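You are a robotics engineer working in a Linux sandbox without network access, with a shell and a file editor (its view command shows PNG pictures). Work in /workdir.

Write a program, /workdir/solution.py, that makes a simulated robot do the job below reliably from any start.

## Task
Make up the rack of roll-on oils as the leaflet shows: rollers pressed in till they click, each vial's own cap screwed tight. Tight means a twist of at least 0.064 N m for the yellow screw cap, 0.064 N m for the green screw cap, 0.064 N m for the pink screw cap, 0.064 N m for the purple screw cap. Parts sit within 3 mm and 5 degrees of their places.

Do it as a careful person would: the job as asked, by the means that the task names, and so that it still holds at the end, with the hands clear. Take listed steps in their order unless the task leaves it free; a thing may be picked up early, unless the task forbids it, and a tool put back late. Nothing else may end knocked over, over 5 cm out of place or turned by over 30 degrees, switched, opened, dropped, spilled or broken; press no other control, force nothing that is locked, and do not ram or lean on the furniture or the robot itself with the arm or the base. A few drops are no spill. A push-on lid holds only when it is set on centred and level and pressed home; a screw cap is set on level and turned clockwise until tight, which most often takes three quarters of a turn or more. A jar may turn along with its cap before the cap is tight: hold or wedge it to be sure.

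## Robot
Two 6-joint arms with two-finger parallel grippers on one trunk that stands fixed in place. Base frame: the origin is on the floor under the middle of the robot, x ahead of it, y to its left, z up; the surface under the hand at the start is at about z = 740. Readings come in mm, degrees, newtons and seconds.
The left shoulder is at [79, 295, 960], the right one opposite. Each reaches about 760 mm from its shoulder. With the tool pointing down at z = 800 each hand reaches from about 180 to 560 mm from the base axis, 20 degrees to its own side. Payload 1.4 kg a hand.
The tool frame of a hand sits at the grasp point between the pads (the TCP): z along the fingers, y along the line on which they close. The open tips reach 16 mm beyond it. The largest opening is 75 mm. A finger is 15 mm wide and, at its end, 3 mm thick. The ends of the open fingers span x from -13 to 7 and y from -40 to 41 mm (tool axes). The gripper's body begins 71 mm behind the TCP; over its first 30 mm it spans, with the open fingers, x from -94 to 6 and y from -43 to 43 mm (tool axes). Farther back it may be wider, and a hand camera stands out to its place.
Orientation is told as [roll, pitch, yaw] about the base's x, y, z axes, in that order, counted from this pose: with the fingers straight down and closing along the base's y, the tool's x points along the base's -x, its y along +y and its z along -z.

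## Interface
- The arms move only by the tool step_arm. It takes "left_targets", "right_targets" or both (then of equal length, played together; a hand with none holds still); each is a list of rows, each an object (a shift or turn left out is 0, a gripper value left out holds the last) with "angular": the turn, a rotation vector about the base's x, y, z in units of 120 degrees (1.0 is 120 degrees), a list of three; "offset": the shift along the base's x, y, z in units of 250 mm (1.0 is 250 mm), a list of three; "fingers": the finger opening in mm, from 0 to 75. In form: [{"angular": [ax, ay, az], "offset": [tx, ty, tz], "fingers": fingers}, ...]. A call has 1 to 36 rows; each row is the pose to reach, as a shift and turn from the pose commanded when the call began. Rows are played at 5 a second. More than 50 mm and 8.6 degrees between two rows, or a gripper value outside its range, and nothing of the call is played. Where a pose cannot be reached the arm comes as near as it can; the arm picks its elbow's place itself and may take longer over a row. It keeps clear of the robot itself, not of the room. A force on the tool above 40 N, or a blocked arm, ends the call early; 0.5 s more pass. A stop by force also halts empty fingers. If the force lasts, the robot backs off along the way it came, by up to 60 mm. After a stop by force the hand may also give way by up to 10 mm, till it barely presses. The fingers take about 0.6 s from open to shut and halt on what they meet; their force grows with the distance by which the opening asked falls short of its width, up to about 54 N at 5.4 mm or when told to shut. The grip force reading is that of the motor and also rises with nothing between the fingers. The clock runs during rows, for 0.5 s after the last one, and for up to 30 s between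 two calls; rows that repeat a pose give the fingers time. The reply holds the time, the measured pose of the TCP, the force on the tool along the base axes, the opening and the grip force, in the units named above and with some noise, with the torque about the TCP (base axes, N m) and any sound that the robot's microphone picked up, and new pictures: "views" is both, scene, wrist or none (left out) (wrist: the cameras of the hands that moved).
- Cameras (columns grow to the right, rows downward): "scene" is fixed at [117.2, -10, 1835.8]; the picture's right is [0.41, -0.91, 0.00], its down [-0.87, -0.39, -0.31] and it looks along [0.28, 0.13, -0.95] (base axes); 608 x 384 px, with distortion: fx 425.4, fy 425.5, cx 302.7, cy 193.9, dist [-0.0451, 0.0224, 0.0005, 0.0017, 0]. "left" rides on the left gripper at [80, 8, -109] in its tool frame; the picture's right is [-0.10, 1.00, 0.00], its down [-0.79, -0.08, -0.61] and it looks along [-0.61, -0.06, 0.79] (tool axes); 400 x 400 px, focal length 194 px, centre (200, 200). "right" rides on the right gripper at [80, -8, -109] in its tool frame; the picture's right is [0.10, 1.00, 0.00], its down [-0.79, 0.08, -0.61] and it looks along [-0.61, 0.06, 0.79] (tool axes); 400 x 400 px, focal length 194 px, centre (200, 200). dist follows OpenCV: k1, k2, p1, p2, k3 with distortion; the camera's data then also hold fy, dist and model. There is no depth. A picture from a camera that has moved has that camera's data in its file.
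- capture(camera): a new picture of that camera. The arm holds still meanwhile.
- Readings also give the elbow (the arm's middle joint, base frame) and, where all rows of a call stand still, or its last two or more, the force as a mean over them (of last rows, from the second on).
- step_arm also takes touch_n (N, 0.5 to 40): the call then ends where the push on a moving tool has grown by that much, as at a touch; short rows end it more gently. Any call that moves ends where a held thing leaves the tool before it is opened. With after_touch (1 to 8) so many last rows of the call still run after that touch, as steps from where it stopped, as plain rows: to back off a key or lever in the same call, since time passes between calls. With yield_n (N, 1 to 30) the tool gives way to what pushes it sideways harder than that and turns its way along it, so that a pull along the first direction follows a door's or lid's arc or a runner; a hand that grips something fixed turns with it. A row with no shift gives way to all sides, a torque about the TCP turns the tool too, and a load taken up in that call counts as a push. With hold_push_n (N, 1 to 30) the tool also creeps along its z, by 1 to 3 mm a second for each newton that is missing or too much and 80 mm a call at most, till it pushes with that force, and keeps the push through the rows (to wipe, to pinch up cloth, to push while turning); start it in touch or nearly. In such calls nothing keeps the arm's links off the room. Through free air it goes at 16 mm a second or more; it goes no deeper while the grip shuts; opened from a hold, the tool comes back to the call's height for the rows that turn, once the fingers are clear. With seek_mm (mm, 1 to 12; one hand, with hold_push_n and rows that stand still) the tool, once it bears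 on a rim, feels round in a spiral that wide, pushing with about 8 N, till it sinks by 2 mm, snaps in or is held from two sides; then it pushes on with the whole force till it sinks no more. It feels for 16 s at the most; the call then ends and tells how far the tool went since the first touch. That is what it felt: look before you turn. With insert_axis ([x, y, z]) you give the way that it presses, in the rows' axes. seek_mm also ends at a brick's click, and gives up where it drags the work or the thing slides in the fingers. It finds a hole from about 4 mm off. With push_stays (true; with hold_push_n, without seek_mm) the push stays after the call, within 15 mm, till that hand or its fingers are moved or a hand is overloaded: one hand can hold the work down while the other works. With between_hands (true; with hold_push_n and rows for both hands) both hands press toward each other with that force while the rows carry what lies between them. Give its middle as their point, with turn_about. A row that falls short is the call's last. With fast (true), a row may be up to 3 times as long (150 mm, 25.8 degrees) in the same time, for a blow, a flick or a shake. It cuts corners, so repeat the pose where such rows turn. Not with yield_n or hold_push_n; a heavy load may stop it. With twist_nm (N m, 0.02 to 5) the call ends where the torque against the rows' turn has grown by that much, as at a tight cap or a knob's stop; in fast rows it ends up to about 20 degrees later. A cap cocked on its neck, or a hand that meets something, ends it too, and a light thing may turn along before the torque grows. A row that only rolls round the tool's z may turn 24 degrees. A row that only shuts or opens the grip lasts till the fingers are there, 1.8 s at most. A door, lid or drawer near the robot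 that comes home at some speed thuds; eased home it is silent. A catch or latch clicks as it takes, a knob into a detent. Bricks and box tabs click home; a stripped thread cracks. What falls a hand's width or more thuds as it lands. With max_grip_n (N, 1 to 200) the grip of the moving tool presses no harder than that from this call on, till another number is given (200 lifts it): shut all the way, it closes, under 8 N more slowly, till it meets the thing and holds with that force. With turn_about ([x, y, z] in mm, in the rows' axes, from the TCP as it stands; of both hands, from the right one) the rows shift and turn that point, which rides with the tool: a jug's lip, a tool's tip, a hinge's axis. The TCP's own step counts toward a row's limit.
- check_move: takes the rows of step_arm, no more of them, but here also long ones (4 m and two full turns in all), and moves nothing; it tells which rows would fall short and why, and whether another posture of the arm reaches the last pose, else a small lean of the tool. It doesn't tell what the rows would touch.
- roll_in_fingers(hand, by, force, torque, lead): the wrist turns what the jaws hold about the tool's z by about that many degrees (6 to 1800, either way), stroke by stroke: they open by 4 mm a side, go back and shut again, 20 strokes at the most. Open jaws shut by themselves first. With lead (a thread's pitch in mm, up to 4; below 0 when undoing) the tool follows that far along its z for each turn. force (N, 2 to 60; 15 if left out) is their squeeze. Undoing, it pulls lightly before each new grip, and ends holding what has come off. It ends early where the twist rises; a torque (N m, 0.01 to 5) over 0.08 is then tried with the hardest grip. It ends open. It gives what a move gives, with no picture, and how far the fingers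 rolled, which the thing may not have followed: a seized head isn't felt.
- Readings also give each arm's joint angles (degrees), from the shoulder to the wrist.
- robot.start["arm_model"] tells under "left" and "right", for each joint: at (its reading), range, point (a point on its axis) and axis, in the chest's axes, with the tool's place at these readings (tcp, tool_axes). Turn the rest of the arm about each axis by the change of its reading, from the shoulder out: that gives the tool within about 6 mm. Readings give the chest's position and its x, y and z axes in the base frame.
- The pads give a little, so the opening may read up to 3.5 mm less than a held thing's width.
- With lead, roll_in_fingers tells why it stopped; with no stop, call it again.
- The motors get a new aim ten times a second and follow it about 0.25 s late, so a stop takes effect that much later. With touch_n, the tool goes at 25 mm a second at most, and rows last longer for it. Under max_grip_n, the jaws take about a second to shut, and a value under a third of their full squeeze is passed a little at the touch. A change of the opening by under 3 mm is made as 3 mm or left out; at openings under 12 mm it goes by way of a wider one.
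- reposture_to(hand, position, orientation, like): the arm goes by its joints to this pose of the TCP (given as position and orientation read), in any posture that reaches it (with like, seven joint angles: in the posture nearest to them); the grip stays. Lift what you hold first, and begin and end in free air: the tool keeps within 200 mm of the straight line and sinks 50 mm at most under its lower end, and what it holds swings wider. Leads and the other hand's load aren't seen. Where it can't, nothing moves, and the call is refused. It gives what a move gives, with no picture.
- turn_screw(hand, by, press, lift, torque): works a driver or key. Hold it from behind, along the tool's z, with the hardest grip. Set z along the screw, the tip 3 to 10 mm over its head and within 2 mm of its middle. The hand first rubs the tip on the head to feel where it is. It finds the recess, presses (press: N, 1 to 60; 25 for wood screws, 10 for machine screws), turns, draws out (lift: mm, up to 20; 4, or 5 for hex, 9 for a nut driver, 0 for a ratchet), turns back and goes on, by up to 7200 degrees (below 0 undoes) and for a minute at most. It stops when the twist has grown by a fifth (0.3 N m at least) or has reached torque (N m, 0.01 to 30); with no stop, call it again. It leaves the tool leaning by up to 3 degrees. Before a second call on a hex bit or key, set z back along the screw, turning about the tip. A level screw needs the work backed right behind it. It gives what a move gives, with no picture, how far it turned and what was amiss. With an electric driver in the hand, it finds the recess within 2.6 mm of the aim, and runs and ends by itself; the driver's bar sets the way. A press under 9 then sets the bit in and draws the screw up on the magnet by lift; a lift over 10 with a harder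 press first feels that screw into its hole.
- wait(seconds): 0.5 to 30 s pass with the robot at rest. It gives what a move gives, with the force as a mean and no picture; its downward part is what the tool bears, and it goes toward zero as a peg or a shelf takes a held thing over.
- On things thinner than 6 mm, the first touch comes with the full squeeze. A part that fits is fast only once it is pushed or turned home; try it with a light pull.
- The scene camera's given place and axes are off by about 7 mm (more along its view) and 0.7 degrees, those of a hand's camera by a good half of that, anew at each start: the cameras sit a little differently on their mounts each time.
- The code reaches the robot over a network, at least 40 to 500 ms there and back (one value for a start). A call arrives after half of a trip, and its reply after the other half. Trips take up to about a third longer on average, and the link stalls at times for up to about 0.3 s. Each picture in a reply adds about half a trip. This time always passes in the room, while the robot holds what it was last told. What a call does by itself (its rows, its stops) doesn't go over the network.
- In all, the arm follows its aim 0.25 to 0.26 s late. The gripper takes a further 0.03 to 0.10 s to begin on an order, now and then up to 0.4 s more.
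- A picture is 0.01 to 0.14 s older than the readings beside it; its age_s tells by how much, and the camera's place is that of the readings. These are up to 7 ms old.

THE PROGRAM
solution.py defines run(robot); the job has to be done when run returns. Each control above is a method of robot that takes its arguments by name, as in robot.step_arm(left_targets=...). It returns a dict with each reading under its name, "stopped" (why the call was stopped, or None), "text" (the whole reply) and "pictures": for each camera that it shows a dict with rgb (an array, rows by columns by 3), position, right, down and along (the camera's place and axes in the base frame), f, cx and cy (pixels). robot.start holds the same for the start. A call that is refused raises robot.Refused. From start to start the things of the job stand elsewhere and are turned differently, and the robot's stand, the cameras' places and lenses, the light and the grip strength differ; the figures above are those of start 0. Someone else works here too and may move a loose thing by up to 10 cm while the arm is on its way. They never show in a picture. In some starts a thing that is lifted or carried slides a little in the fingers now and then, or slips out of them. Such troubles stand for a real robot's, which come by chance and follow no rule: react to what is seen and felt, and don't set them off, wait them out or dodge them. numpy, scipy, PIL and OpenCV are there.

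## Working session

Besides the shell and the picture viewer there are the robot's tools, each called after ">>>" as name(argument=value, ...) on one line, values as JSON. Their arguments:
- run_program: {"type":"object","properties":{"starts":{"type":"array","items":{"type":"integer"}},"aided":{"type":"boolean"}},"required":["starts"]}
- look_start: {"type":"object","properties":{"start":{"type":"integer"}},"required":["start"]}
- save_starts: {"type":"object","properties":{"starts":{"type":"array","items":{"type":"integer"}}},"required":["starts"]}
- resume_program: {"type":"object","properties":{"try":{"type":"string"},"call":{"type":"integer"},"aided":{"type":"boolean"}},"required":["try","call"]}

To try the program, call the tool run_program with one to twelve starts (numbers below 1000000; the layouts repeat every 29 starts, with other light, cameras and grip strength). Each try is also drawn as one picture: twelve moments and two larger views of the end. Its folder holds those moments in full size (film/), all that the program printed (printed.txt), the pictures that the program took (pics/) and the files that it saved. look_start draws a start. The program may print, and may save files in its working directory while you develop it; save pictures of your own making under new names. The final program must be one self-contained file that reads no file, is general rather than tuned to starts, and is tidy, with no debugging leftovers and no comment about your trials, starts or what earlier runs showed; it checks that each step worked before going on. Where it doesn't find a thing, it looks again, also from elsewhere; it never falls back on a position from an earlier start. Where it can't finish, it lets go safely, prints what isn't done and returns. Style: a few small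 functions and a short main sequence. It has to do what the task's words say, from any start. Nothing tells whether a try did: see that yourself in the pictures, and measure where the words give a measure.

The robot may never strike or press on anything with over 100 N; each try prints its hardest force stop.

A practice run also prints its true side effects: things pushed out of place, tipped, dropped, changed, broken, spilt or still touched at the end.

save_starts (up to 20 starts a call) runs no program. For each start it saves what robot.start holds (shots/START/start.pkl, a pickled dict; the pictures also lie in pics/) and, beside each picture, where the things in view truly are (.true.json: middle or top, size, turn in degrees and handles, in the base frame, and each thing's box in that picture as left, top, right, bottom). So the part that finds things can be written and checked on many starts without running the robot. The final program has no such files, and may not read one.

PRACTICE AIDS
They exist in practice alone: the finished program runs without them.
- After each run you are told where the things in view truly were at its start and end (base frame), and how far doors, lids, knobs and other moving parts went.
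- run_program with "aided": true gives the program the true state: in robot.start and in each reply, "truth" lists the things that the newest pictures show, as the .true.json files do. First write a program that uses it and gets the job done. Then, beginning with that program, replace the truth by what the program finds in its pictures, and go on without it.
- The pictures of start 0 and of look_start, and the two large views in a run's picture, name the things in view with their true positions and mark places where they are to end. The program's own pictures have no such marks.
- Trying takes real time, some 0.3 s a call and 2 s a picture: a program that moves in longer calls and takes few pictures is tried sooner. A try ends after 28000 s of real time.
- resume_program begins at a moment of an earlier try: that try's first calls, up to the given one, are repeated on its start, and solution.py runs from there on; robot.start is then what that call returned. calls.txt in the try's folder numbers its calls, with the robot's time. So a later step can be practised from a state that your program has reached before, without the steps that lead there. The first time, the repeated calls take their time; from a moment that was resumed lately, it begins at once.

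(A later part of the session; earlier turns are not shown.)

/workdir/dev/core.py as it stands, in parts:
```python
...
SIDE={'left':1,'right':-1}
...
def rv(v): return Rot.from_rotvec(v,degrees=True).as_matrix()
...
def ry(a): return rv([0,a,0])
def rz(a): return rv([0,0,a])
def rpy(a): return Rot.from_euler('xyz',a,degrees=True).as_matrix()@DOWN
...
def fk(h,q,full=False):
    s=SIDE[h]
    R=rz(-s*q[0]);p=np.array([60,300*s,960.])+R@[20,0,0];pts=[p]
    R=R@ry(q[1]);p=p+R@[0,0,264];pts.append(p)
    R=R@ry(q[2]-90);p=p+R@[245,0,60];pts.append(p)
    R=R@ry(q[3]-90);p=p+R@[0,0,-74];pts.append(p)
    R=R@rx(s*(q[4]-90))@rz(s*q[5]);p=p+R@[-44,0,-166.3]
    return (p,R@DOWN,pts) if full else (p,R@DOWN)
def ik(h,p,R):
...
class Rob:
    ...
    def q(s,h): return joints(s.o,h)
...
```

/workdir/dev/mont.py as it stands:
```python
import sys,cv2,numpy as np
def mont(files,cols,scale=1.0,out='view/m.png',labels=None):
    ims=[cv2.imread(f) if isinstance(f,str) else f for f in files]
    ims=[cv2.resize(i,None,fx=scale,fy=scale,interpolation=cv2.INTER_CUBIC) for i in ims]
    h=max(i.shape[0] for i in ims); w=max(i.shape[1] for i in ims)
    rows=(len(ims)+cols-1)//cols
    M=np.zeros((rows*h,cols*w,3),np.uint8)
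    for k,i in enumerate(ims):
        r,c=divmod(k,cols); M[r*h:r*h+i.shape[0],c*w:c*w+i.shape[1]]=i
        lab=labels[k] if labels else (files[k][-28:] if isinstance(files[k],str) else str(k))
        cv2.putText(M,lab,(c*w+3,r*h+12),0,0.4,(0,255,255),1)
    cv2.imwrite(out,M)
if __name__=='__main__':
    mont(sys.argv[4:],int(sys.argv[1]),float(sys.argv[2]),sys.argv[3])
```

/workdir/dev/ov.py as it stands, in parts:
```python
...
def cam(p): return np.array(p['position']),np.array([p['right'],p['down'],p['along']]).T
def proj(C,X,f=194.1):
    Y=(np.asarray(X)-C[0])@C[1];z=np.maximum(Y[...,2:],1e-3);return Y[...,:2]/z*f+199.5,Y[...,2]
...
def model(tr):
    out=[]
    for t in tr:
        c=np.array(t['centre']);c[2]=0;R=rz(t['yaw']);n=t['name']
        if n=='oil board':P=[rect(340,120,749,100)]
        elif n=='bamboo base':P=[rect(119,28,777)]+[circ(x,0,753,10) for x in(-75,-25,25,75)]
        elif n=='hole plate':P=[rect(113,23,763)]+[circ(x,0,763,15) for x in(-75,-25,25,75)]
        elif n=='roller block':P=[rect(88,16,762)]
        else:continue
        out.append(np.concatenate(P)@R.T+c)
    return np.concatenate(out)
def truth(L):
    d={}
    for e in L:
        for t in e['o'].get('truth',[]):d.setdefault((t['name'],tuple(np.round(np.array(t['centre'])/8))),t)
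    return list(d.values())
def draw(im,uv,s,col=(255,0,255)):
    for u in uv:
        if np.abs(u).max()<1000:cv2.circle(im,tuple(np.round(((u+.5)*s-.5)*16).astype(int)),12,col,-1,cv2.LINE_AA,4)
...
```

View /workdir/view/m.png

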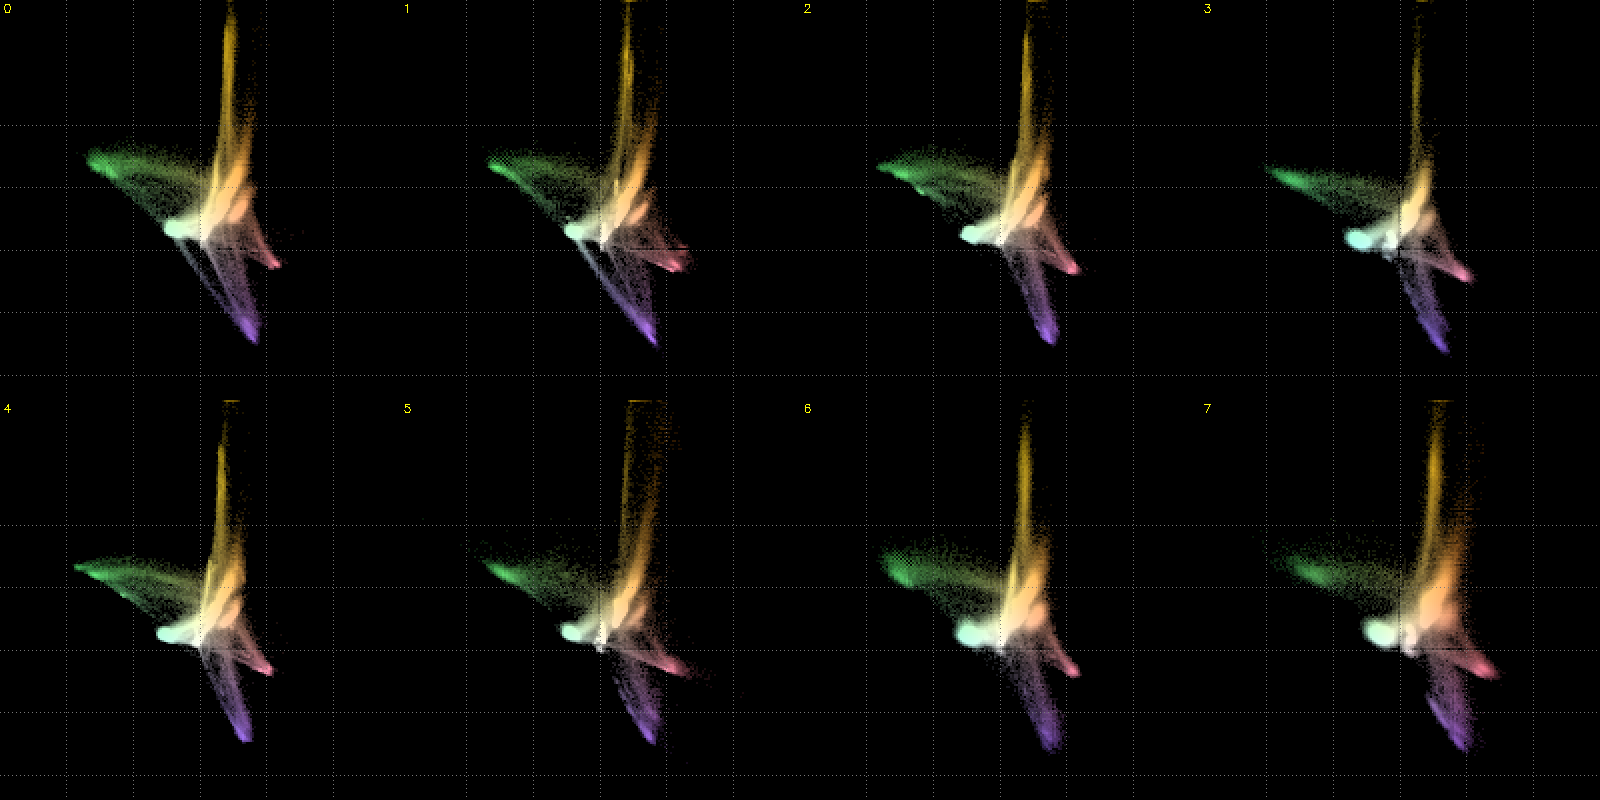

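```bash
cd /workdir; cat > dev/fitpose.py <<'E'
from ov import *
from scipy.optimize import least_squares
F=194.1
def chroma(rgb,sig=0.8):
    l=np.log(cv2.GaussianBlur(rgb.astype(np.float32),(0,0),sig)+6);return np.dstack([l[...,0]-l[...,1],l[...,2]-l[...,1]])
def board_ref(rgbs):
    c=np.concatenate([chroma(r)[:180][r[:180].max(2)>35] for r in rgbs]);m=np.array([-.25,-.13])
    for rad in [.2,.12,.08,.06]:m=c[np.linalg.norm(c-m,axis=1)<rad].mean(0)
    return m
def maps(rgb,ref):
    c=chroma(rgb)-ref+[-.25,-.13];u,v=c[...,0],c[...,1]
    sg=lambda x:np.clip(.5+x,0,1).astype(np.float32)
    board=sg((-.07-u)/.12)*sg((u+.55)/.15)*sg((v+.42)/.15)*sg((.12-v)/.1)
    return dict(board=board,green=sg((-.35-u)/.2)*sg((-.4-v)/.1),yellow=sg((-1.05-v)/.3),pink=sg((u-.3)/.1)*sg((v+.15)/.2)*sg((.4-v)/.1),purple=sg((v-.25)/.3))
def grip_mask(rgb):
    m=(cv2.GaussianBlur(rgb,(0,0),1.2).max(2)<75)&(np.abs(chroma(rgb,1.5)[...,0])<.13);m[:170]=0;m=m.astype(np.uint8)
    m[280:]=1
    n,l=cv2.connectedComponents(m);return cv2.dilate((l==l[399,200]).astype(np.uint8),np.ones((7,7),np.uint8))
def box_edges(C,c,yaw,a,b,z0,z1,step=6):
    R=rz(yaw);V=np.array([[x,y,z] for x in(-a,a) for y in(-b,b) for z in(z0,z1)])@R.T+[c[0],c[1],0]
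    e=R.T@(C[0]-[c[0],c[1],0]);vis={(0,0):e[0]<-a,(0,1):e[0]>a,(1,0):e[1]<-b,(1,1):e[1]>b,(2,0):False,(2,1):True}
    X=[];T=[];O=[]
    for i in range(8):
        for k,bit in enumerate((4,2,1)):
            if not i&bit:
                fs=[(j,int(bool(i&bb))) for j,bb in enumerate((4,2,1)) if j!=k]
                if vis[fs[0]]!=vis[fs[1]]:
                    d=V[i|bit]-V[i];n=int(np.linalg.norm(d)/step)
                    if n<2:continue
                    t=(np.arange(n)+.5)/n;X.append(V[i]+t[:,None]*d);T.append(np.tile(d/np.linalg.norm(d),(n,1)));O.append(np.tile(V.mean(0),(n,1)))
    return np.concatenate(X),np.concatenate(T),np.concatenate(O)
G=dict(dotz=753.,dotr=10.,pitch=50.)
def feats(C,tr):
    out=[]
    for t in tr:
        n=t['name'];c=t['centre'];yaw=t['yaw']
        if n=='oil board':
            X,T,O=box_edges(np.array([[c[0],c[1],2000.],None],object) if 0 else (np.array([c[0],c[1],2000.]),),c,yaw,340,120,748,749,8);out.append((X,T,O,'board',1,n))
        elif n=='bamboo base':
            out.append((*box_edges(C,c,yaw,119,28,749,777),'board',-1,n))
            for x,col in zip((-1.5,-.5,.5,1.5),('yellow','green','pink','purple')):
                a=np.linspace(0,2*np.pi,12,endpoint=False);o=np.array([x*G['pitch'],0,G['dotz']]);D=np.c_[np.cos(a),np.sin(a),0*a];R=rz(yaw);c0=np.array([c[0],c[1],0])
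                X=o+G['dotr']*D;e=R.T@(C[0]-c0);hit=X+(e-X)*((777-X[:,2])/(e[2]-X[:,2]))[:,None];k=(abs(hit[:,1])<21)&(abs(hit[:,0])<104)
                if k.any():out.append((X[k]@R.T+c0,(D@rz(90).T@R.T)[k],np.tile(R@o+c0,(k.sum(),1)),col,1,'dot'))
        elif n=='hole plate':out.append((*box_edges(C,c,yaw,113,23,749,763),'board',-1,n))
        elif n=='roller block':out.append((*box_edges(C,c,yaw,88,16,749,762),'board',-1,n))
    return out
def samp(im,P): return cv2.remap(im,P[...,0].astype(np.float32),P[...,1].astype(np.float32),cv2.INTER_LINEAR,borderMode=cv2.BORDER_REPLICATE)
def match(C,rgb,M,gm,tr,L):
    res=[]
    for X,T,O,cl,pol,name in feats(C,tr):
        uv,z=proj(C,X);t=proj(C,X+T*.1)[0]-uv;t/=np.linalg.norm(t,axis=1)[:,None]+1e-12;n=np.c_[t[:,1],-t[:,0]]
        inw=proj(C,X+(O-X)*.01)[0]-uv;n*=np.sign((n*inw).sum(1))[:,None]*pol
        k=(z>30)&(uv>4).all(1)&(uv<395).all(1)
        if not k.any():continue
        X,uv,n=X[k],uv[k],n[k]
        s=np.arange(-L-4,L+4.01,.5);P=uv[:,None]+s[None,:,None]*n[:,None];p=samp(M[cl],P)
        cs=np.cumsum(np.c_[np.zeros(len(p)),p],1);i=np.arange(8,len(s)-8)
        sc=(cs[:,i+7]-cs[:,i+1]-cs[:,i]+cs[:,i-6])/6
        j=np.argmax(sc-.25*np.abs(s[i])/L,1);best=sc[np.arange(len(j)),j];e=uv+s[i][j][:,None]*n
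        s2=np.arange(-3,3.01,.25);q=samp(rgb.astype(np.float32),e[:,None]+s2[None,:,None]*n[:,None])
        a,b=q[:,:3].mean(1),q[:,-3:].mean(1);d=b-a;w=np.clip(((q-a[:,None])*d[:,None]).sum(2)/((d*d).sum(1)[:,None]+1),-.2,1.2)
        off=3.125-w.sum(1)*.25;e=e+np.clip(off,-1.5,1.5)[:,None]*n
        k=(best>.5)&(samp(gm,e[:,None])[:,0]==0)&(e>3).all(1)&(e<396).all(1)&(np.linalg.norm(d,axis=1)>15)
        res+= [(X[k],e[k],n[k],[name]*k.sum())]
    if not res:return np.zeros((0,3)),np.zeros((0,2)),np.zeros((0,2)),np.array([])
    return [np.concatenate(x) for x in zip(*res)]
def move(C,x): return C[0]+x[:3],rv(x[3:])@C[1]
def fit(C0,rgb,ref,tr,start=None):
    M=maps(rgb,ref);gm=grip_mask(rgb);x=np.zeros(6);C0=start or C0
    for L in ([30,30,20,12,8,5,3,3] if start is None else [8,5,3,3]):
        X,e,n,nm=match(move(C0,x),rgb,M,gm,tr,L)
        if len(X)<20:return None
        f=lambda x:np.r_[((proj(move(C0,x),X)[0]-e)*n).sum(1),x[:3]/15*max(L/6,.4),x[3:]/4*max(L/6,.4)]
        r=least_squares(f,x,loss='cauchy',f_scale=max(L/6,.4));x=r.x
    res=f(x)[:-6];cov=np.linalg.inv(r.jac.T@r.jac)
    return dict(C=move(C0,x),x=x,X=X,e=e,n=n,nm=nm,res=res,sd=np.sqrt(np.diag(cov))*.5,inl=(abs(res)<1).mean())
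if __name__=='__main__':
    import sys
    out={}
    for run in ['005_start13','005_start0','005_start29','005_start2']:
        L=pickle.load(open(f'/workdir/runs/{run}/log.pkl','rb'));tr=truth(L);ims=[]
        for h in SIDE:
            E=[(i,e) for i,e in enumerate(L) if h in e['o'].get('pictures',{})];ref=board_ref([e['o']['pictures'][h]['rgb'] for i,e in E])
            for i,e in E:
                p=e['o']['pictures'][h];r=fit(cam(p),p['rgb'],ref,tr)
                if r is None:continue
                out[run,h,i]=r
                if run=='005_start13' and h=='left':print(i,r['x'],r['sd'],len(r['X']),round(r['inl'],2),round(np.median(abs(r['res'])),2))
                if run=='005_start13' and i in(5,7,9,13,28,33):
                    im=cv2.resize(p['rgb'][...,::-1],None,fx=1.6,fy=1.6,interpolation=cv2.INTER_CUBIC);uv,z=proj(r['C'],model(tr));draw(im,uv[z>10],1.6);draw(im,r['e'],1.6,(0,255,255));ims.append(im[:400])
        if ims:mont(ims,3,1,'/workdir/view/m.png')
    pickle.dump(out,open('/workdir/dev/poses.pkl','wb'))
E
cd dev; time python3 fitpose.py
```

```text
0 [ 1.92 14.68  4.27 -0.14  1.62 -5.37] [0.75 0.69 0.69 0.06 0.13 0.06] 305 0.82 0.32
4 [-5.26 -5.63  6.28 -1.89  0.48 -5.03] [3.82 1.32 1.03 0.26 0.72 0.13] 61 1.0 0.09
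5 [13.82  7.48 -3.26 -0.6  -0.72 -4.12] [0.35 0.21 0.26 0.06 0.1  0.04] 364 0.87 0.26
6 [ 7.03  8.94 -1.85  0.02  0.02 -4.9 ] [0.52 0.23 0.39 0.05 0.11 0.03] 424 0.92 0.24
7 [14.71  5.84 -2.39 -0.57 -0.09 -4.77] [0.65 0.27 0.4  0.07 0.15 0.04] 350 0.85 0.31
8 [-7.11 -5.17  5.73 -1.76  1.42 -5.39] [0.78 1.61 0.76 0.25 0.16 0.11] 81 1.0 0.14
9 [-3.79 14.78 -1.94  4.72  2.95 -4.45] [0.17 0.34 0.41 0.04 0.06 0.05] 415 0.95 0.17
10 [ 9.73 14.15  0.6   0.53  1.13 -5.43] [0.51 0.71 0.94 0.11 0.14 0.07] 266 0.91 0.23
11 [-10.53   2.18   1.76   1.5    4.52  -4.86] [0.34 0.58 0.98 0.09 0.12 0.09] 161 0.98 0.13
12 [15.75 -1.52 15.09 -0.38  3.63 -4.35] [8.87 7.59 8.11 1.15 2.11 0.37] 67 0.94 0.19
13 [-1.94 14.02  2.37  2.61  2.26 -5.01] [0.29 0.59 0.34 0.09 0.07 0.07] 292 0.92 0.14
14 [-7.66  0.07  4.43 -0.71  0.41 -5.13] [0.42 0.59 0.35 0.1  0.1  0.04] 272 0.92 0.14
15 [ 6.15 13.95  5.37  0.44  1.86 -4.92] [0.5  0.85 0.86 0.1  0.14 0.06] 183 0.84 0.31
16 [-8.04  7.21  4.21  1.61  3.71 -5.3 ] [0.38 0.51 0.68 0.08 0.11 0.06] 255 0.92 0.17
17 [17.82  4.04  0.29  0.15  1.93 -5.07] [0.5  0.31 0.37 0.06 0.12 0.03] 292 0.89 0.17
18 [-7.    0.85  6.32 -1.8   1.54 -5.35] [6.12 2.8  6.01 0.36 1.34 0.26] 56 1.0 0.07
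19 [13.84  7.7  -3.74 -0.28 -1.2  -4.3 ] [0.46 0.56 0.52 0.08 0.12 0.05] 298 0.91 0.27
20 [-8.65 -8.57  4.87 -2.07  2.11 -5.41] [5.66 8.63 5.34 2.05 1.21 0.39] 38 1.0 0.05
21 [ 1.12 15.96  1.8   3.02  2.01 -5.07] [0.27 0.44 0.33 0.06 0.07 0.05] 338 0.92 0.2
22 [-9.03 -2.17  0.83 -2.14  0.78 -5.51] [4.31 8.1  7.95 1.26 1.36 0.4 ] 47 1.0 0.1
23 [-8.73  0.91  1.36  1.59  5.22 -4.01] [0.3  0.46 0.61 0.07 0.1  0.08] 191 0.94 0.14
24 [ 0.54 15.06  3.25  2.32  2.24 -5.06] [0.26 0.37 0.39 0.05 0.08 0.05] 257 0.91 0.18
25 [13.01  1.29 -4.08 -1.9  -1.21 -4.42] [1.   0.25 0.37 0.07 0.18 0.06] 163 0.94 0.1
real	0m13.629s
user	0m13.448s
sys	0m0.454s
```

View /workdir/view/m.png

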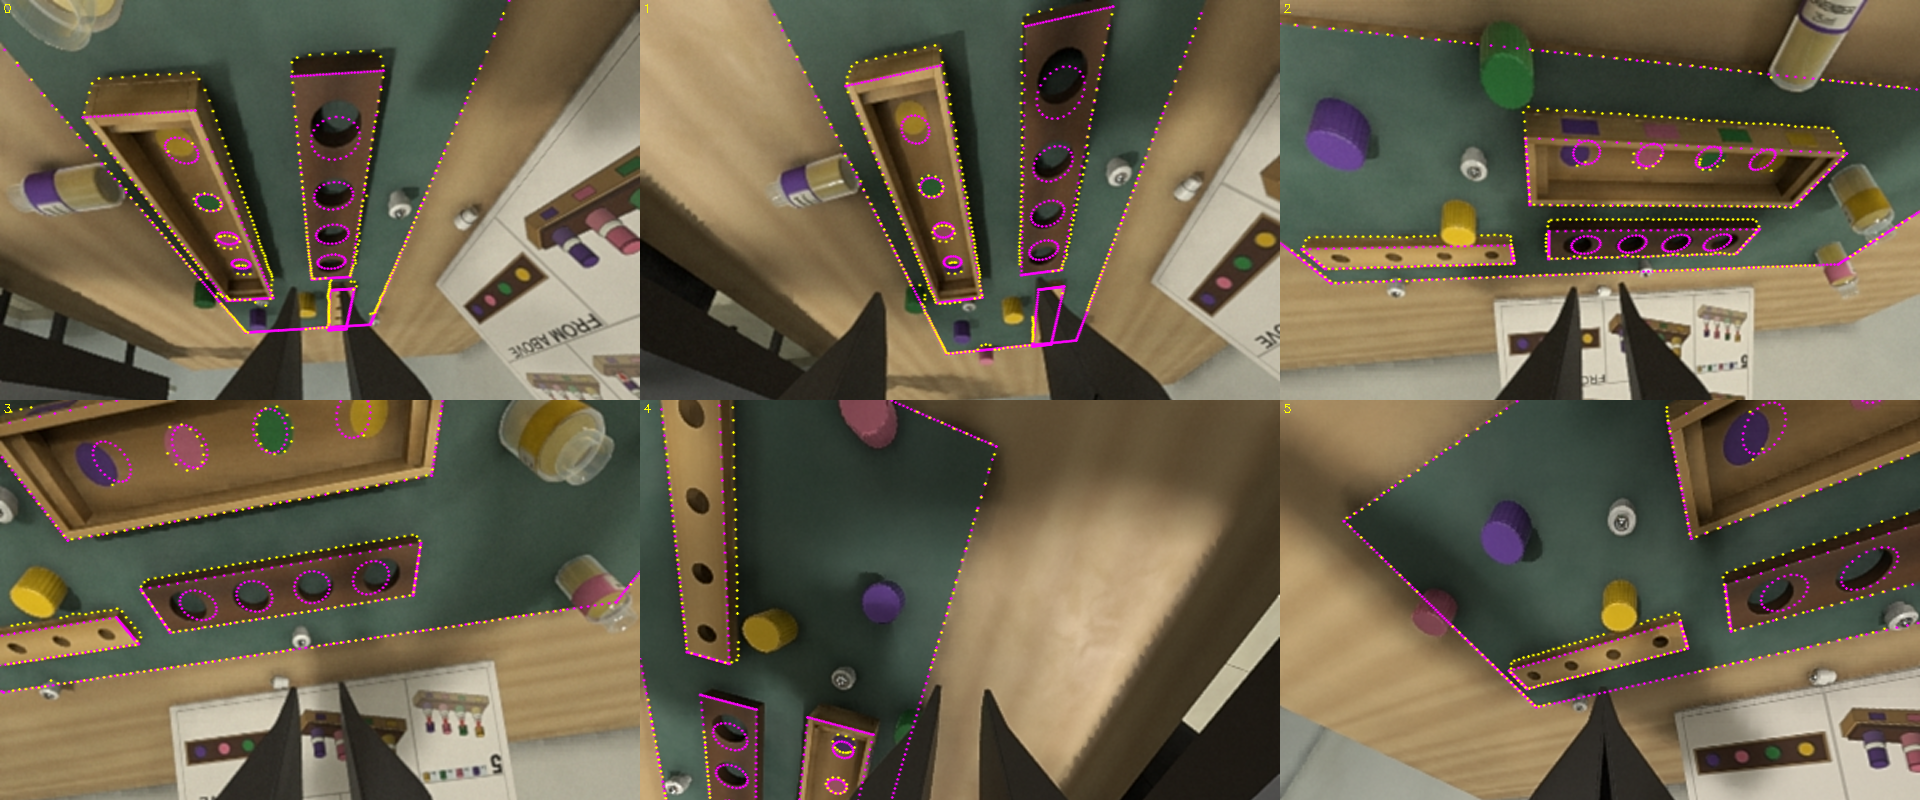

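```bash
cd /workdir/dev; sed -i 's/pitch=50\./pitch=52./' fitpose.py; sed -i 's/(-75,-25,25,75)/(-78,-26,26,78)/g' ov.py; python3 fitpose.py >/dev/null; cat > errm.py <<'E'
from fitpose import *
P=pickle.load(open('poses.pkl','rb'))
def gtorque(h,q):
    p,R,pts=fk(h,q,True);w=pts[3];com=w+R@[0,0,60]
    az=rz(-SIDE[h]*q[0]);ay=az@[0,1,0];a5=az@ry(q[1]+q[2]+q[3]-180)@[SIDE[h],0,0]
    ms=[(1.2,(pts[0]+pts[1])/2),(1.0,(pts[1]+pts[2])/2),(.5,(pts[2]+pts[3])/2),(1.0,com)]
    tq=lambda o,a,k:sum(m*9.81e-3*np.cross(c-o,[0,0,-1])@a for m,c in ms[k:])
    return np.array([0,tq(pts[0],ay,0),tq(pts[1],ay,1),tq(pts[2],ay,2),tq(w,a5,3),0])
for run in ['005_start13','005_start0','005_start29','005_start2']:
    L=pickle.load(open(f'/workdir/runs/{run}/log.pkl','rb'))
    for h in SIDE:
        D=[]
        for (r_,h_,i),r in P.items():
            if r_==run and h_==h and r['inl']>.75 and i>0:
                o=L[i]['o'];p=np.array(o[h+'_position']);R=rpy(o[h+'_orientation']);q=ik(h,p,R);c=cam(o['pictures'][h]);k=abs(r['res'])<1
                D.append((q,R.T@(c[0]-p),R.T@c[1],r['X'][k],r['e'][k],r['n'][k],gtorque(h,q),np.sign(ik(h,*L[i]['cmd'][h])-q)))
        def res(x,mode):
            out=[]
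            for q,cp,cR,X,e,n,g,d in D:
                qq=q+x[:6]
                if mode>=1:qq=qq+x[12:18]*g
                if mode==2:qq=qq+x[18:24]*d
                if mode==3:qq=qq+x[18:24]*np.tanh(g/.1)
                if mode==4:qq=qq+x[18:24]*np.radians(q-[0,45,80,50,90,0])
                p,R=fk(h,qq);C=(p+R@(cp+x[6:9]),R@rv(x[9:12])@cR)
                out.append(((proj(C,X)[0]-e)*n).sum(1))
            return np.r_[np.concatenate(out),x[:6]/5,x[6:9]/3,x[9:12]/.5,x[12:]/1]
        print(run,h,len(D))
        for mode in range(5):
            r=least_squares(res,np.zeros(24),args=(mode,),loss='soft_l1');x=r.x
            print('  ',mode,'rms %.2f'%np.sqrt(np.mean(r.fun[:-24]**2)),x[:6],x[6:12],x[13:17] if mode else '',x[18:] if mode>1 else '')
        print('   floor',np.sqrt(np.mean(np.concatenate([r['res'][abs(r['res'])<1] for (a,b,i),r in P.items() if a==run and b==h])**2)))
E
time python3 errm.py
```

```text
005_start13 left 22
   0 rms 2.10 [-0.61  1.93 -3.46  3.81 -1.15 -5.62] [ 4.51  0.63  0.54 -0.5  -0.19  0.33]  
   1 rms 1.96 [-0.42  3.94 -3.82  3.35 -0.95 -5.5 ] [ 4.03  0.98 -2.61 -0.42 -0.21  0.13] [-0.16  0.06  0.67 -0.68] 
   2 rms 1.86 [-0.57  3.58 -2.29  2.74 -1.11 -5.58] [ 3.37  0.26 -4.44 -0.49 -0.13  0.24] [-0.12 -0.16  0.98 -1.85] [-0.14 -0.05  0.05  0.04 -0.15 -0.02]
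   3 rms 1.93 [-0.32  3.85 -3.15  3.1  -0.87 -5.3 ] [ 3.81  1.29 -3.48 -0.43 -0.16  0.22] [-0.16 -0.02  0.75  1.79] [-0.    0.12 -0.11  0.06 -0.67  0.  ]
   4 rms 0.96 [ 0.02 -0.28 -4.33  3.65 -1.09 -5.45] [ 3.95  0.69 -6.23 -0.39 -0.31  0.09] [ 0.35 -0.03  0.45 -1.38] [-1.36 -2.48  1.05  0.18 -0.68 -0.21]
   floor 0.3178114014024633
005_start13 right 22
   0 rms 1.14 [  0.6    0.84  -0.6    0.93   1.94 -30.46] [-11.53  63.31  -4.8   -0.21   0.12  30.72]  
   1 rms 1.03 [  0.52   0.06  -0.99   1.29   1.84 -34.84] [-16.49  71.68   1.5   -0.12   0.14  35.02] [0.01 0.07 0.86 0.39] 
   2 rms 0.95 [  0.56   0.81  -1.61   1.21   1.85 -35.04] [-16.    73.25  -1.12  -0.07   0.01  35.32] [-0.02  0.15  0.45  0.45] [-0.14 -0.03 -0.02 -0.01 -0.02 -0.13]
   3 rms 1.02 [  0.59  -0.28  -0.11   0.83   1.9  -27.32] [-9.66 56.97  0.23 -0.11  0.21 27.56] [ 0.03 -0.01  0.41 -0.77] [-0.   -0.01 -0.    0.18  0.17  0.  ]
   4 rms 0.85 [ 0.96 -6.23  3.3   0.97  1.77 -0.05] [ 1.39 -0.35  0.26  0.02  0.11  0.4 ] [ 0.67 -0.94  2.53 -0.5 ] [-0.71 -3.62  0.95  1.65 -0.8  -0.12]
   floor 0.3183677776928131
005_start0 left 22
   0 rms 2.84 [ 0.48 -1.88  5.89 -8.42 -1.24  2.74] [  2.53   2.97 -12.08  -0.07  -0.64   1.91]  
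   1 rms 2.32 [ 0.15 -6.87  2.99 -8.31 -1.76  1.42] [ 1.62  1.51 -3.97 -0.17 -0.61  1.42] [ 0.33  0.89 -1.95  1.04] 
   2 rms 2.16 [ 0.16 -7.02  4.55 -7.39 -1.68  0.36] [ 3.43 -0.04 -1.26 -0.1  -0.75  0.38] [ 0.34  0.41 -1.26  2.58] [ 0.21  0.07  0.07 -0.01  0.13 -0.05]
   3 rms 2.29 [ 0.13 -6.82  3.74 -8.37 -1.77  2.62] [ 1.75  4.25 -4.11 -0.18 -0.7   2.67] [ 0.34  0.71 -2.19  0.67] [-0.   -0.16  0.12  0.2   0.13  0.  ]
   4 rms 0.99 [-0.48 -0.08  7.44 -9.72 -1.67 -0.01] [ 0.33 -0.7  -2.1  -0.11 -0.33  0.25] [-0.44  0.32  0.21 -1.58] [ 1.73  3.99 -1.28  0.43 -1.05  0.19]
   floor 0.3117243917257073
005_start0 right 18
   0 rms 1.47 [ -0.06   1.68  -1.72   2.45   2.12 -64.85] [-74.23 117.62  -3.64  -0.5    0.67  68.2 ]  
   1 rms 1.37 [  0.01   1.68  -2.84   2.42   2.19 -65.1 ] [-74.88 118.19   1.66  -0.29   0.56  68.5 ] [-0.05  0.25  0.78 -1.23] 
   2 rms 1.05 [ -0.07   1.88   0.08   2.15   1.98 -26.59] [-17.13  66.38   0.91   0.31   0.54  29.91] [-0.04 -0.37  1.26 -1.61] [-0.24 -0.   -0.03  0.   -0.18  0.01]
   3 rms 1.36 [  0.04   1.59  -2.13   2.32   2.21 -62.55] [-70.01 115.64   1.19  -0.32   0.6   65.97] [-0.04  0.13  0.73 -0.64] [-0.    0.06 -0.08  0.08 -0.15  0.  ]
   4 rms 0.94 [ 0.6  -0.89 -1.66  3.5   2.24  3.02] [-2.45  4.97  1.22  0.19  0.36  0.58] [ 0.35 -0.48  2.08  0.04] [-1.02 -1.13  1.53  1.16 -0.25 -0.37]
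   floor 0.34795728927129377
005_start29 left 22
   0 rms 2.91 [ 0.49 -1.96  6.06 -8.44 -1.12  1.1 ] [ -5.05   0.22 -11.31   0.07  -0.4    0.06]  
   1 rms 2.33 [ 0.16 -7.29  3.19 -8.71 -1.7   0.36] [-6.98 -0.32 -3.27 -0.13 -0.29  0.16] [ 0.34  0.97 -2.1   0.74] 
   2 rms 2.09 [ 0.31 -6.98  4.73 -8.05 -1.35  0.35] [-6.08  0.2   0.69  0.01 -0.39 -0.08] [ 0.27  0.56 -0.76  2.65] [ 0.21  0.15 -0.01  0.04  0.16 -0.01]
   3 rms 2.28 [ 0.12 -7.21  4.31 -8.83 -1.7   0.25] [-6.61 -0.39 -3.74 -0.14 -0.4   0.1 ] [ 0.37  0.71 -2.36  0.54] [ 0.   -0.17  0.13  0.25  0.1   0.  ]
   4 rms 0.98 [-0.55  0.8   7.03 -9.67 -1.62  0.11] [-7.75  0.13  0.41 -0.04 -0.1   0.18] [-0.54  0.45  0.19 -2.36] [ 1.85  5.06 -1.19  0.4  -1.53  0.22]
   floor 0.30515606263490896
005_start29 right 19
   0 rms 1.37 [-0.23  1.75 -1.92  2.71  2.22 37.84] [-26.61 -73.22  -9.31  -0.09   0.73 -34.55]  
   1 rms 1.29 [-0.23  1.53 -1.62  2.63  2.24 33.11] [-19.99 -64.44  -3.97   0.01   0.52 -29.84] [-0.03 -0.03  1.11 -1.14] 
   2 rms 1.27 [-0.27  1.33 -1.55  2.22  2.15 26.72] [-12.68 -51.7   -5.05  -0.01   0.47 -23.53] [-0.01  0.05  0.87 -2.05] [-0.03 -0.03 -0.04  0.05 -0.23 -0.02]
   3 rms 1.27 [-0.22  1.69 -1.6   2.68  2.25 31.91] [-18.49 -62.41  -4.28  -0.02   0.54 -28.63] [-0.04 -0.05  1.1  -0.04] [ 0.    0.06 -0.06 -0.   -0.24  0.  ]
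   4 rms 1.04 [ 0.19 -0.25 -1.77  3.78  2.42  4.62] [ 2.73 -5.24 -5.3  -0.15  0.33 -1.16] [ 0.24 -0.3   0.79 -0.62] [-0.69 -1.21  0.42 -0.64 -0.3  -0.29]
   floor 0.3442489174769211
005_start2 left 22
   0 rms 3.85 [-0.17  3.38 -6.58  7.49  1.63 -5.87] [ 1.01 -1.92  8.31 -0.15 -0.11 -1.52]  
   1 rms 3.61 [ 0.18  7.41 -7.91  7.    2.06 -4.41] [ 0.49  1.01  2.37 -0.06 -0.18 -0.67] [-0.31  0.18  0.83 -1.15] 
   2 rms 3.21 [  0.35   8.05 -10.23   8.38   2.04  -3.92] [ 1.8   1.67  8.41  0.01 -0.52 -0.33] [-0.36  0.37  0.51 -0.55] [-0.36  0.07 -0.15 -0.28 -0.1   0.02]
   3 rms 3.56 [ 0.3   7.24 -6.59  6.56  2.13 -4.05] [ 0.09  1.77  0.82 -0.06 -0.02 -0.44] [-0.31  0.    1.02  1.78] [ 0.    0.17 -0.16  0.08 -0.88  0.  ]
   4 rms 2.06 [ 0.85 -1.53 -8.46  8.15  1.89 -3.91] [ 1.14  1.   -3.67  0.   -0.16 -0.32] [ 0.74 -0.16  0.29 -2.04] [-2.04 -5.07  2.18  0.14 -0.69 -0.45]
   floor 0.32228540723773386
005_start2 right 21
   0 rms 0.76 [ 0.34  0.25  0.29 -0.81  0.34 -0.34] [  7.92  -1.77 -15.45   0.08  -0.21   0.33]  
   1 rms 0.63 [ 0.27 -1.31 -0.09 -0.45  0.26 -1.16] [ 7.56 -0.23 -7.77  0.08 -0.24  1.02] [0.05 0.13 0.74 1.4 ] 
   2 rms 0.51 [ 0.29 -1.26  0.87 -0.56  0.25 -0.27] [ 7.94 -1.4  -8.5   0.19 -0.31  0.12] [ 0.06 -0.07  0.91  1.53] [-0.11 -0.01  0.02  0.   -0.02 -0.06]
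   3 rms 0.62 [ 0.3  -1.38  0.31 -0.65  0.3  -0.99] [ 7.37 -0.61 -8.36  0.07 -0.22  0.87] [0.06 0.08 0.58 1.07] [ 0.   -0.05  0.01  0.07  0.03  0.  ]
   4 rms 0.56 [ 0.44 -6.26  5.14 -2.3   0.36 -0.24] [  6.91  -2.31 -11.75   0.06  -0.12   0.22] [ 0.53 -0.74  2.59 -0.33] [-0.2  -2.52  0.71  2.19 -0.53 -0.09]
   floor 0.3438925318970854
real	0m41.674s
user	1m22.377s
sys	0m0.258s
```

```bash
cd /workdir/dev; cat > errm2.py <<'E'
from fitpose import *
import os
P=pickle.load(open('poses.pkl','rb'))
def frames(h,q):
    s=SIDE[h];p,R,pts=fk(h,q,True);az=rz(-s*q[0]);ay=az@[0,1,0];a5=az@ry(q[1]+q[2]+q[3]-180)@[s,0,0]
    return [np.array([60,300*s,960.])]+pts+[pts[3]],[np.array([0,0,-s*1.]),ay,ay,ay,a5,-s*R[:,2]],p,R
def gtorque(h,q):
    O,A,p,R=frames(h,q);com=O[4]+R@[0,0,60]
    ms=[(0,O[0]),(1.2,(O[1]+O[2])/2),(1.0,(O[2]+O[3])/2),(.5,(O[3]+O[4])/2),(1.0,com)]
    return np.array([sum(m*9.81e-3*np.cross(c-O[k],[0,0,-1])@A[k] for m,c in ms[k:]) for k in range(5)]+[0])
def data(run,h):
    L=pickle.load(open(f'/workdir/runs/{run}/log.pkl','rb'));D=[]
    for (r_,h_,i),r in P.items():
        if r_==run and h_==h and r['inl']>.75 and i>0:
            o=L[i]['o'];p=np.array(o[h+'_position']);R=rpy(o[h+'_orientation']);q=ik(h,p,R);c=cam(o['pictures'][h]);k=abs(r['res'])<1
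            X,e,n=r['X'][k],r['e'][k],r['n'][k];f=lambda x:((proj(move(r['C'],x),X)[0]-e)*n).sum(1)
            J=np.array([(f(np.eye(6)[j]*.01)-f(np.zeros(6)))/.01 for j in range(6)]).T
            H=J.T@J/.3**2/4;S=np.linalg.inv(H+np.eye(6)*1e-4)+np.diag([.3]*3+[.05]*3)**2
            D.append(dict(i=i,q=q,cp=R.T@(c[0]-p),cR=R.T@c[1],C=r['C'],W=np.linalg.cholesky(np.linalg.inv(S)).T,g=gtorque(h,q),d=(ik(h,*L[i]['cmd'][h])-q),S=S))
    return D
BL={'off':(6,5),'mount':(6,np.array([3,3,3,.4,.4,.4])),'g':(6,1),'scale':(6,4),'sin':(12,3),'sin2':(12,1),'dir':(6,.5),'len':(12,2),'base':(6,np.array([3,3,3,.5,.5,.5])),'gs':(6,.5),'tilt':(9,.5)}
def fkx(h,q,l,tl):
    s=SIDE[h]
    R=rz(-s*q[0]);p=np.array([60,300*s,960.])+R@([20,0,0]+l[0]);R=R@rv(tl[0])
    R=R@ry(q[1]);p=p+R@([0,0,264]+l[1]);R=R@rv(tl[1])
    R=R@ry(q[2]-90);p=p+R@([245,0,60]+l[2]);R=R@rv(tl[2])
    R=R@ry(q[3]-90);p=p+R@([0,0,-74]+l[3])
    R=R@rx(s*(q[4]-90))@rz(s*q[5]);p=p+R@[-44,0,-166.3]
    return p,R@DOWN
def solve(h,D,use):
    sl={};n=0
    for k in use:sl[k]=slice(n,n+BL[k][0]);n+=BL[k][0]
    sd=np.concatenate([np.ones(BL[k][0])*BL[k][1] for k in use])
    def err(x):
        g=lambda k:x[sl[k]] if k in sl else np.zeros(BL[k][0]);out=[]
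        for d in D:
            q=d['q'];a=np.radians(q-[0,45,80,50,90,0])
            qq=q+g('off')+g('g')*d['g']+g('scale')*a+g('sin')[:6]*np.sin(a)+g('sin')[6:]*(np.cos(a)-1)+g('sin2')[:6]*np.sin(2*a)+g('sin2')[6:]*(np.cos(2*a)-1)+g('dir')*np.tanh(d['d']/.1)+g('gs')*np.tanh(d['g']/.1)
            p,R=fkx(h,qq,g('len').reshape(4,3),g('tilt').reshape(3,3));m=g('mount');C=(p+R@(d['cp']+m[:3]),R@rv(m[3:])@d['cR'])
            b=g('base');o=np.array([60,300*SIDE[h],960.]);C=(o+b[:3]+rv(b[3:])@(C[0]-o),rv(b[3:])@C[1])
            out.append(np.r_[C[0]-d['C'][0],Rot.from_matrix(C[1]@d['C'][1].T).as_rotvec(degrees=True)])
        return np.array(out)
    f=lambda x:np.r_[np.concatenate([d['W']@e for d,e in zip(D,err(x))]),x/sd]
    x=np.zeros(n)
    for it in range(4):
        r=f(x);J=np.array([(f(x+np.eye(n)[j]*1e-3)-r)/1e-3 for j in range(n)]).T;x=x-np.linalg.lstsq(J,r,rcond=None)[0]
    r=f(x);ev=r@r+np.linalg.slogdet(J.T@J)[1]+2*np.log(sd).sum()
    return {k:x[s] for k,s in sl.items()},r@r,ev,err(x)
if __name__=='__main__':
  for run,h in [('005_start13','left'),('005_start0','left'),('005_start2','left'),('005_start0','right')]:
    D=data(run,h);print(run,h,len(D)*6)
    for use in [[],['g'],['scale'],['len'],['base'],['sin'],['scale','g'],['scale','dir'],['scale','len'],['scale','base'],['sin','g','dir'],['scale','g','dir','len','base','tilt','gs','sin']]:
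        x,c,ev,e=solve(h,D,['off','mount']+use);print('  ',use,round(c),round(ev))
    for k,v in x.items():print('      ',k,v)
E
time python3 errm2.py
```

```text
005_start13 left 132
   [] 4364 4462
   ['g'] 4059 4182
   ['scale'] 1859 2010
   ['len'] 3767 3884
   ['base'] 447 568
   ['sin'] 1751 1925
   ['scale', 'g'] 1819 1984
   ['scale', 'dir'] 1611 1803
   ['scale', 'len'] 1639 1804
   ['scale', 'base'] 259 431
   ['sin', 'g', 'dir'] 1494 1723
   ['scale', 'g', 'dir', 'len', 'base', 'tilt', 'gs', 'sin'] 154 449
       off [-0.35  1.38  0.87  0.89 -1.51 -5.41]
       mount [ 3.8   0.1  -5.68 -0.45 -0.35  0.03]
       scale [ 2.82  0.25  0.83  0.19  0.6  -0.02]
       g [ 0.   -0.07  0.08  0.7  -0.15 -0.  ]
       dir [-0.06 -0.01  0.02  0.   -0.03 -0.04]
       len [-0.25  0.24 -0.28  0.02  0.24 -0.73  0.67  0.24  0.16 -0.57  0.24  0.19]
       base [11.21 -1.96 -0.47  0.03 -0.83  0.  ]
       tilt [ 0.38  0.01 -0.   -0.11  0.01 -0.22  0.12  0.01  0.05]
       gs [ 0.    0.01  0.01  0.06  0.03 -0.  ]
       sin [-2.98  0.53 -0.9   0.37 -0.91 -0.    0.47 -0.11  0.2   1.99 -0.09  0.03]
005_start0 left 132
   [] 7933 8031
   ['g'] 6860 6982
   ['scale'] 3705 3856
   ['len'] 6118 6235
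   ['base'] 680 802
   ['sin'] 3446 3621
   ['scale', 'g'] 3674 3840
   ['scale', 'dir'] 3126 3318
   ['scale', 'len'] 3172 3337
   ['scale', 'base'] 489 662
   ['sin', 'g', 'dir'] 2865 3095
   ['scale', 'g', 'dir', 'len', 'base', 'tilt', 'gs', 'sin'] 388 685
       off [-0.21  0.73  0.83 -5.7  -1.91 -0.16]
       mount [ 0.42 -0.95  1.77 -0.12 -0.18  0.06]
       scale [ 2.27 -0.72  0.63  0.32  0.78  0.07]
       g [ 0.   -0.01 -0.19  1.06 -0.12  0.  ]
       dir [-0.06  0.03  0.04 -0.02 -0.05 -0.06]
       len [-0.73  0.3  -0.39 -0.    0.3   0.2  -1.5   0.3  -0.61  1.17  0.3  -1.8 ]
       base [-23.23   0.34  -1.23   0.23  -0.87   0.  ]
       tilt [-0.    0.01 -0.   -0.09  0.01  0.03  0.19 -0.06  0.01]
       gs [-0.    0.01  0.01  0.01 -0.03 -0.  ]
       sin [-2.45  0.58 -0.74  0.56 -1.18 -0.11  0.9   0.6   0.25  1.93 -0.55  0.03]
005_start2 left 132
   [] 19084 19181
   ['g'] 18535 18657
   ['scale'] 12796 12946
   ['len'] 16361 16476
   ['base'] 8274 8394
   ['sin'] 12288 12461
   ['scale', 'g'] 12628 12792
   ['scale', 'dir'] 11003 11193
   ['scale', 'len'] 11525 11688
   ['scale', 'base'] 8178 8348
   ['sin', 'g', 'dir'] 10612 10839
   ['scale', 'g', 'dir', 'len', 'base', 'tilt', 'gs', 'sin'] 7066 7356
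       off [-0.23 -2.79  3.92  5.38  2.86 -4.99]
       mount [ 0.81  0.55 -1.87  0.43 -0.39  0.01]
       scale [ 12.5    0.34 -11.9   -2.32  -1.45   0.  ]
       g [-0.    0.36 -0.68 -1.65 -0.44 -0.  ]
       dir [-0.1  -0.12 -0.26 -0.06  0.14  0.05]
       len [ 4.63 -1.38 -3.37 -0.23 -1.32  0.85  0.18 -1.32  0.1  -3.03 -1.33  2.13]
       base [17.28 -5.88 -7.04 -0.08 -1.73  0.  ]
       tilt [-1.02 -0.03  0.03 -0.    0.04 -0.39  0.08  0.05  0.66]
       gs [-0.   -0.03  0.04  0.1   0.57  0.  ]
       sin [-12.87  -2.25  10.85  -1.22   1.36  -0.     4.16  -3.17  -3.71  -0.67   0.75  -0.66]
005_start0 right 108
   [] 2624 2717
   ['g'] 2330 2446
   ['scale'] 1401 1544
   ['len'] 2238 2348
   ['base'] 579 691
   ['sin'] 1299 1464
   ['scale', 'g'] 1371 1527
   ['scale', 'dir'] 1273 1455
   ['scale', 'len'] 1240 1396
   ['scale', 'base'] 398 558
   ['sin', 'g', 'dir'] 1106 1320
   ['scale', 'g', 'dir', 'len', 'base', 'tilt', 'gs', 'sin'] 230 498
       off [-0.    3.72  0.12 -0.66  2.37  4.11]
       mount [-0.83  3.13  0.38  0.06  0.22 -0.11]
       scale [ 4.05  1.67 -1.3   1.14 -0.92  0.33]
       g [-0.   -0.3   0.53  0.37  0.12 -0.  ]
       dir [-0.15 -0.01  0.01 -0.01  0.04 -0.02]
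       len [ 0.43  0.99  0.17  0.12  0.99 -1.13  2.16  1.    0.5  -0.75  0.98  2.95]
       base [10.94  0.73  0.66  0.15 -1.41 -0.  ]
       tilt [-0.35  0.04 -0.02 -0.16  0.    0.47  0.04 -0.01  0.41]
       gs [ 0.    0.04  0.    0.17 -0.04  0.  ]
       sin [-3.99  0.03  1.45  1.27  0.5  -0.55  1.33  2.32 -1.62  3.15 -0.26 -0.12]
real	0m19.582s
user	0m20.924s
sys	0m0.100s
```

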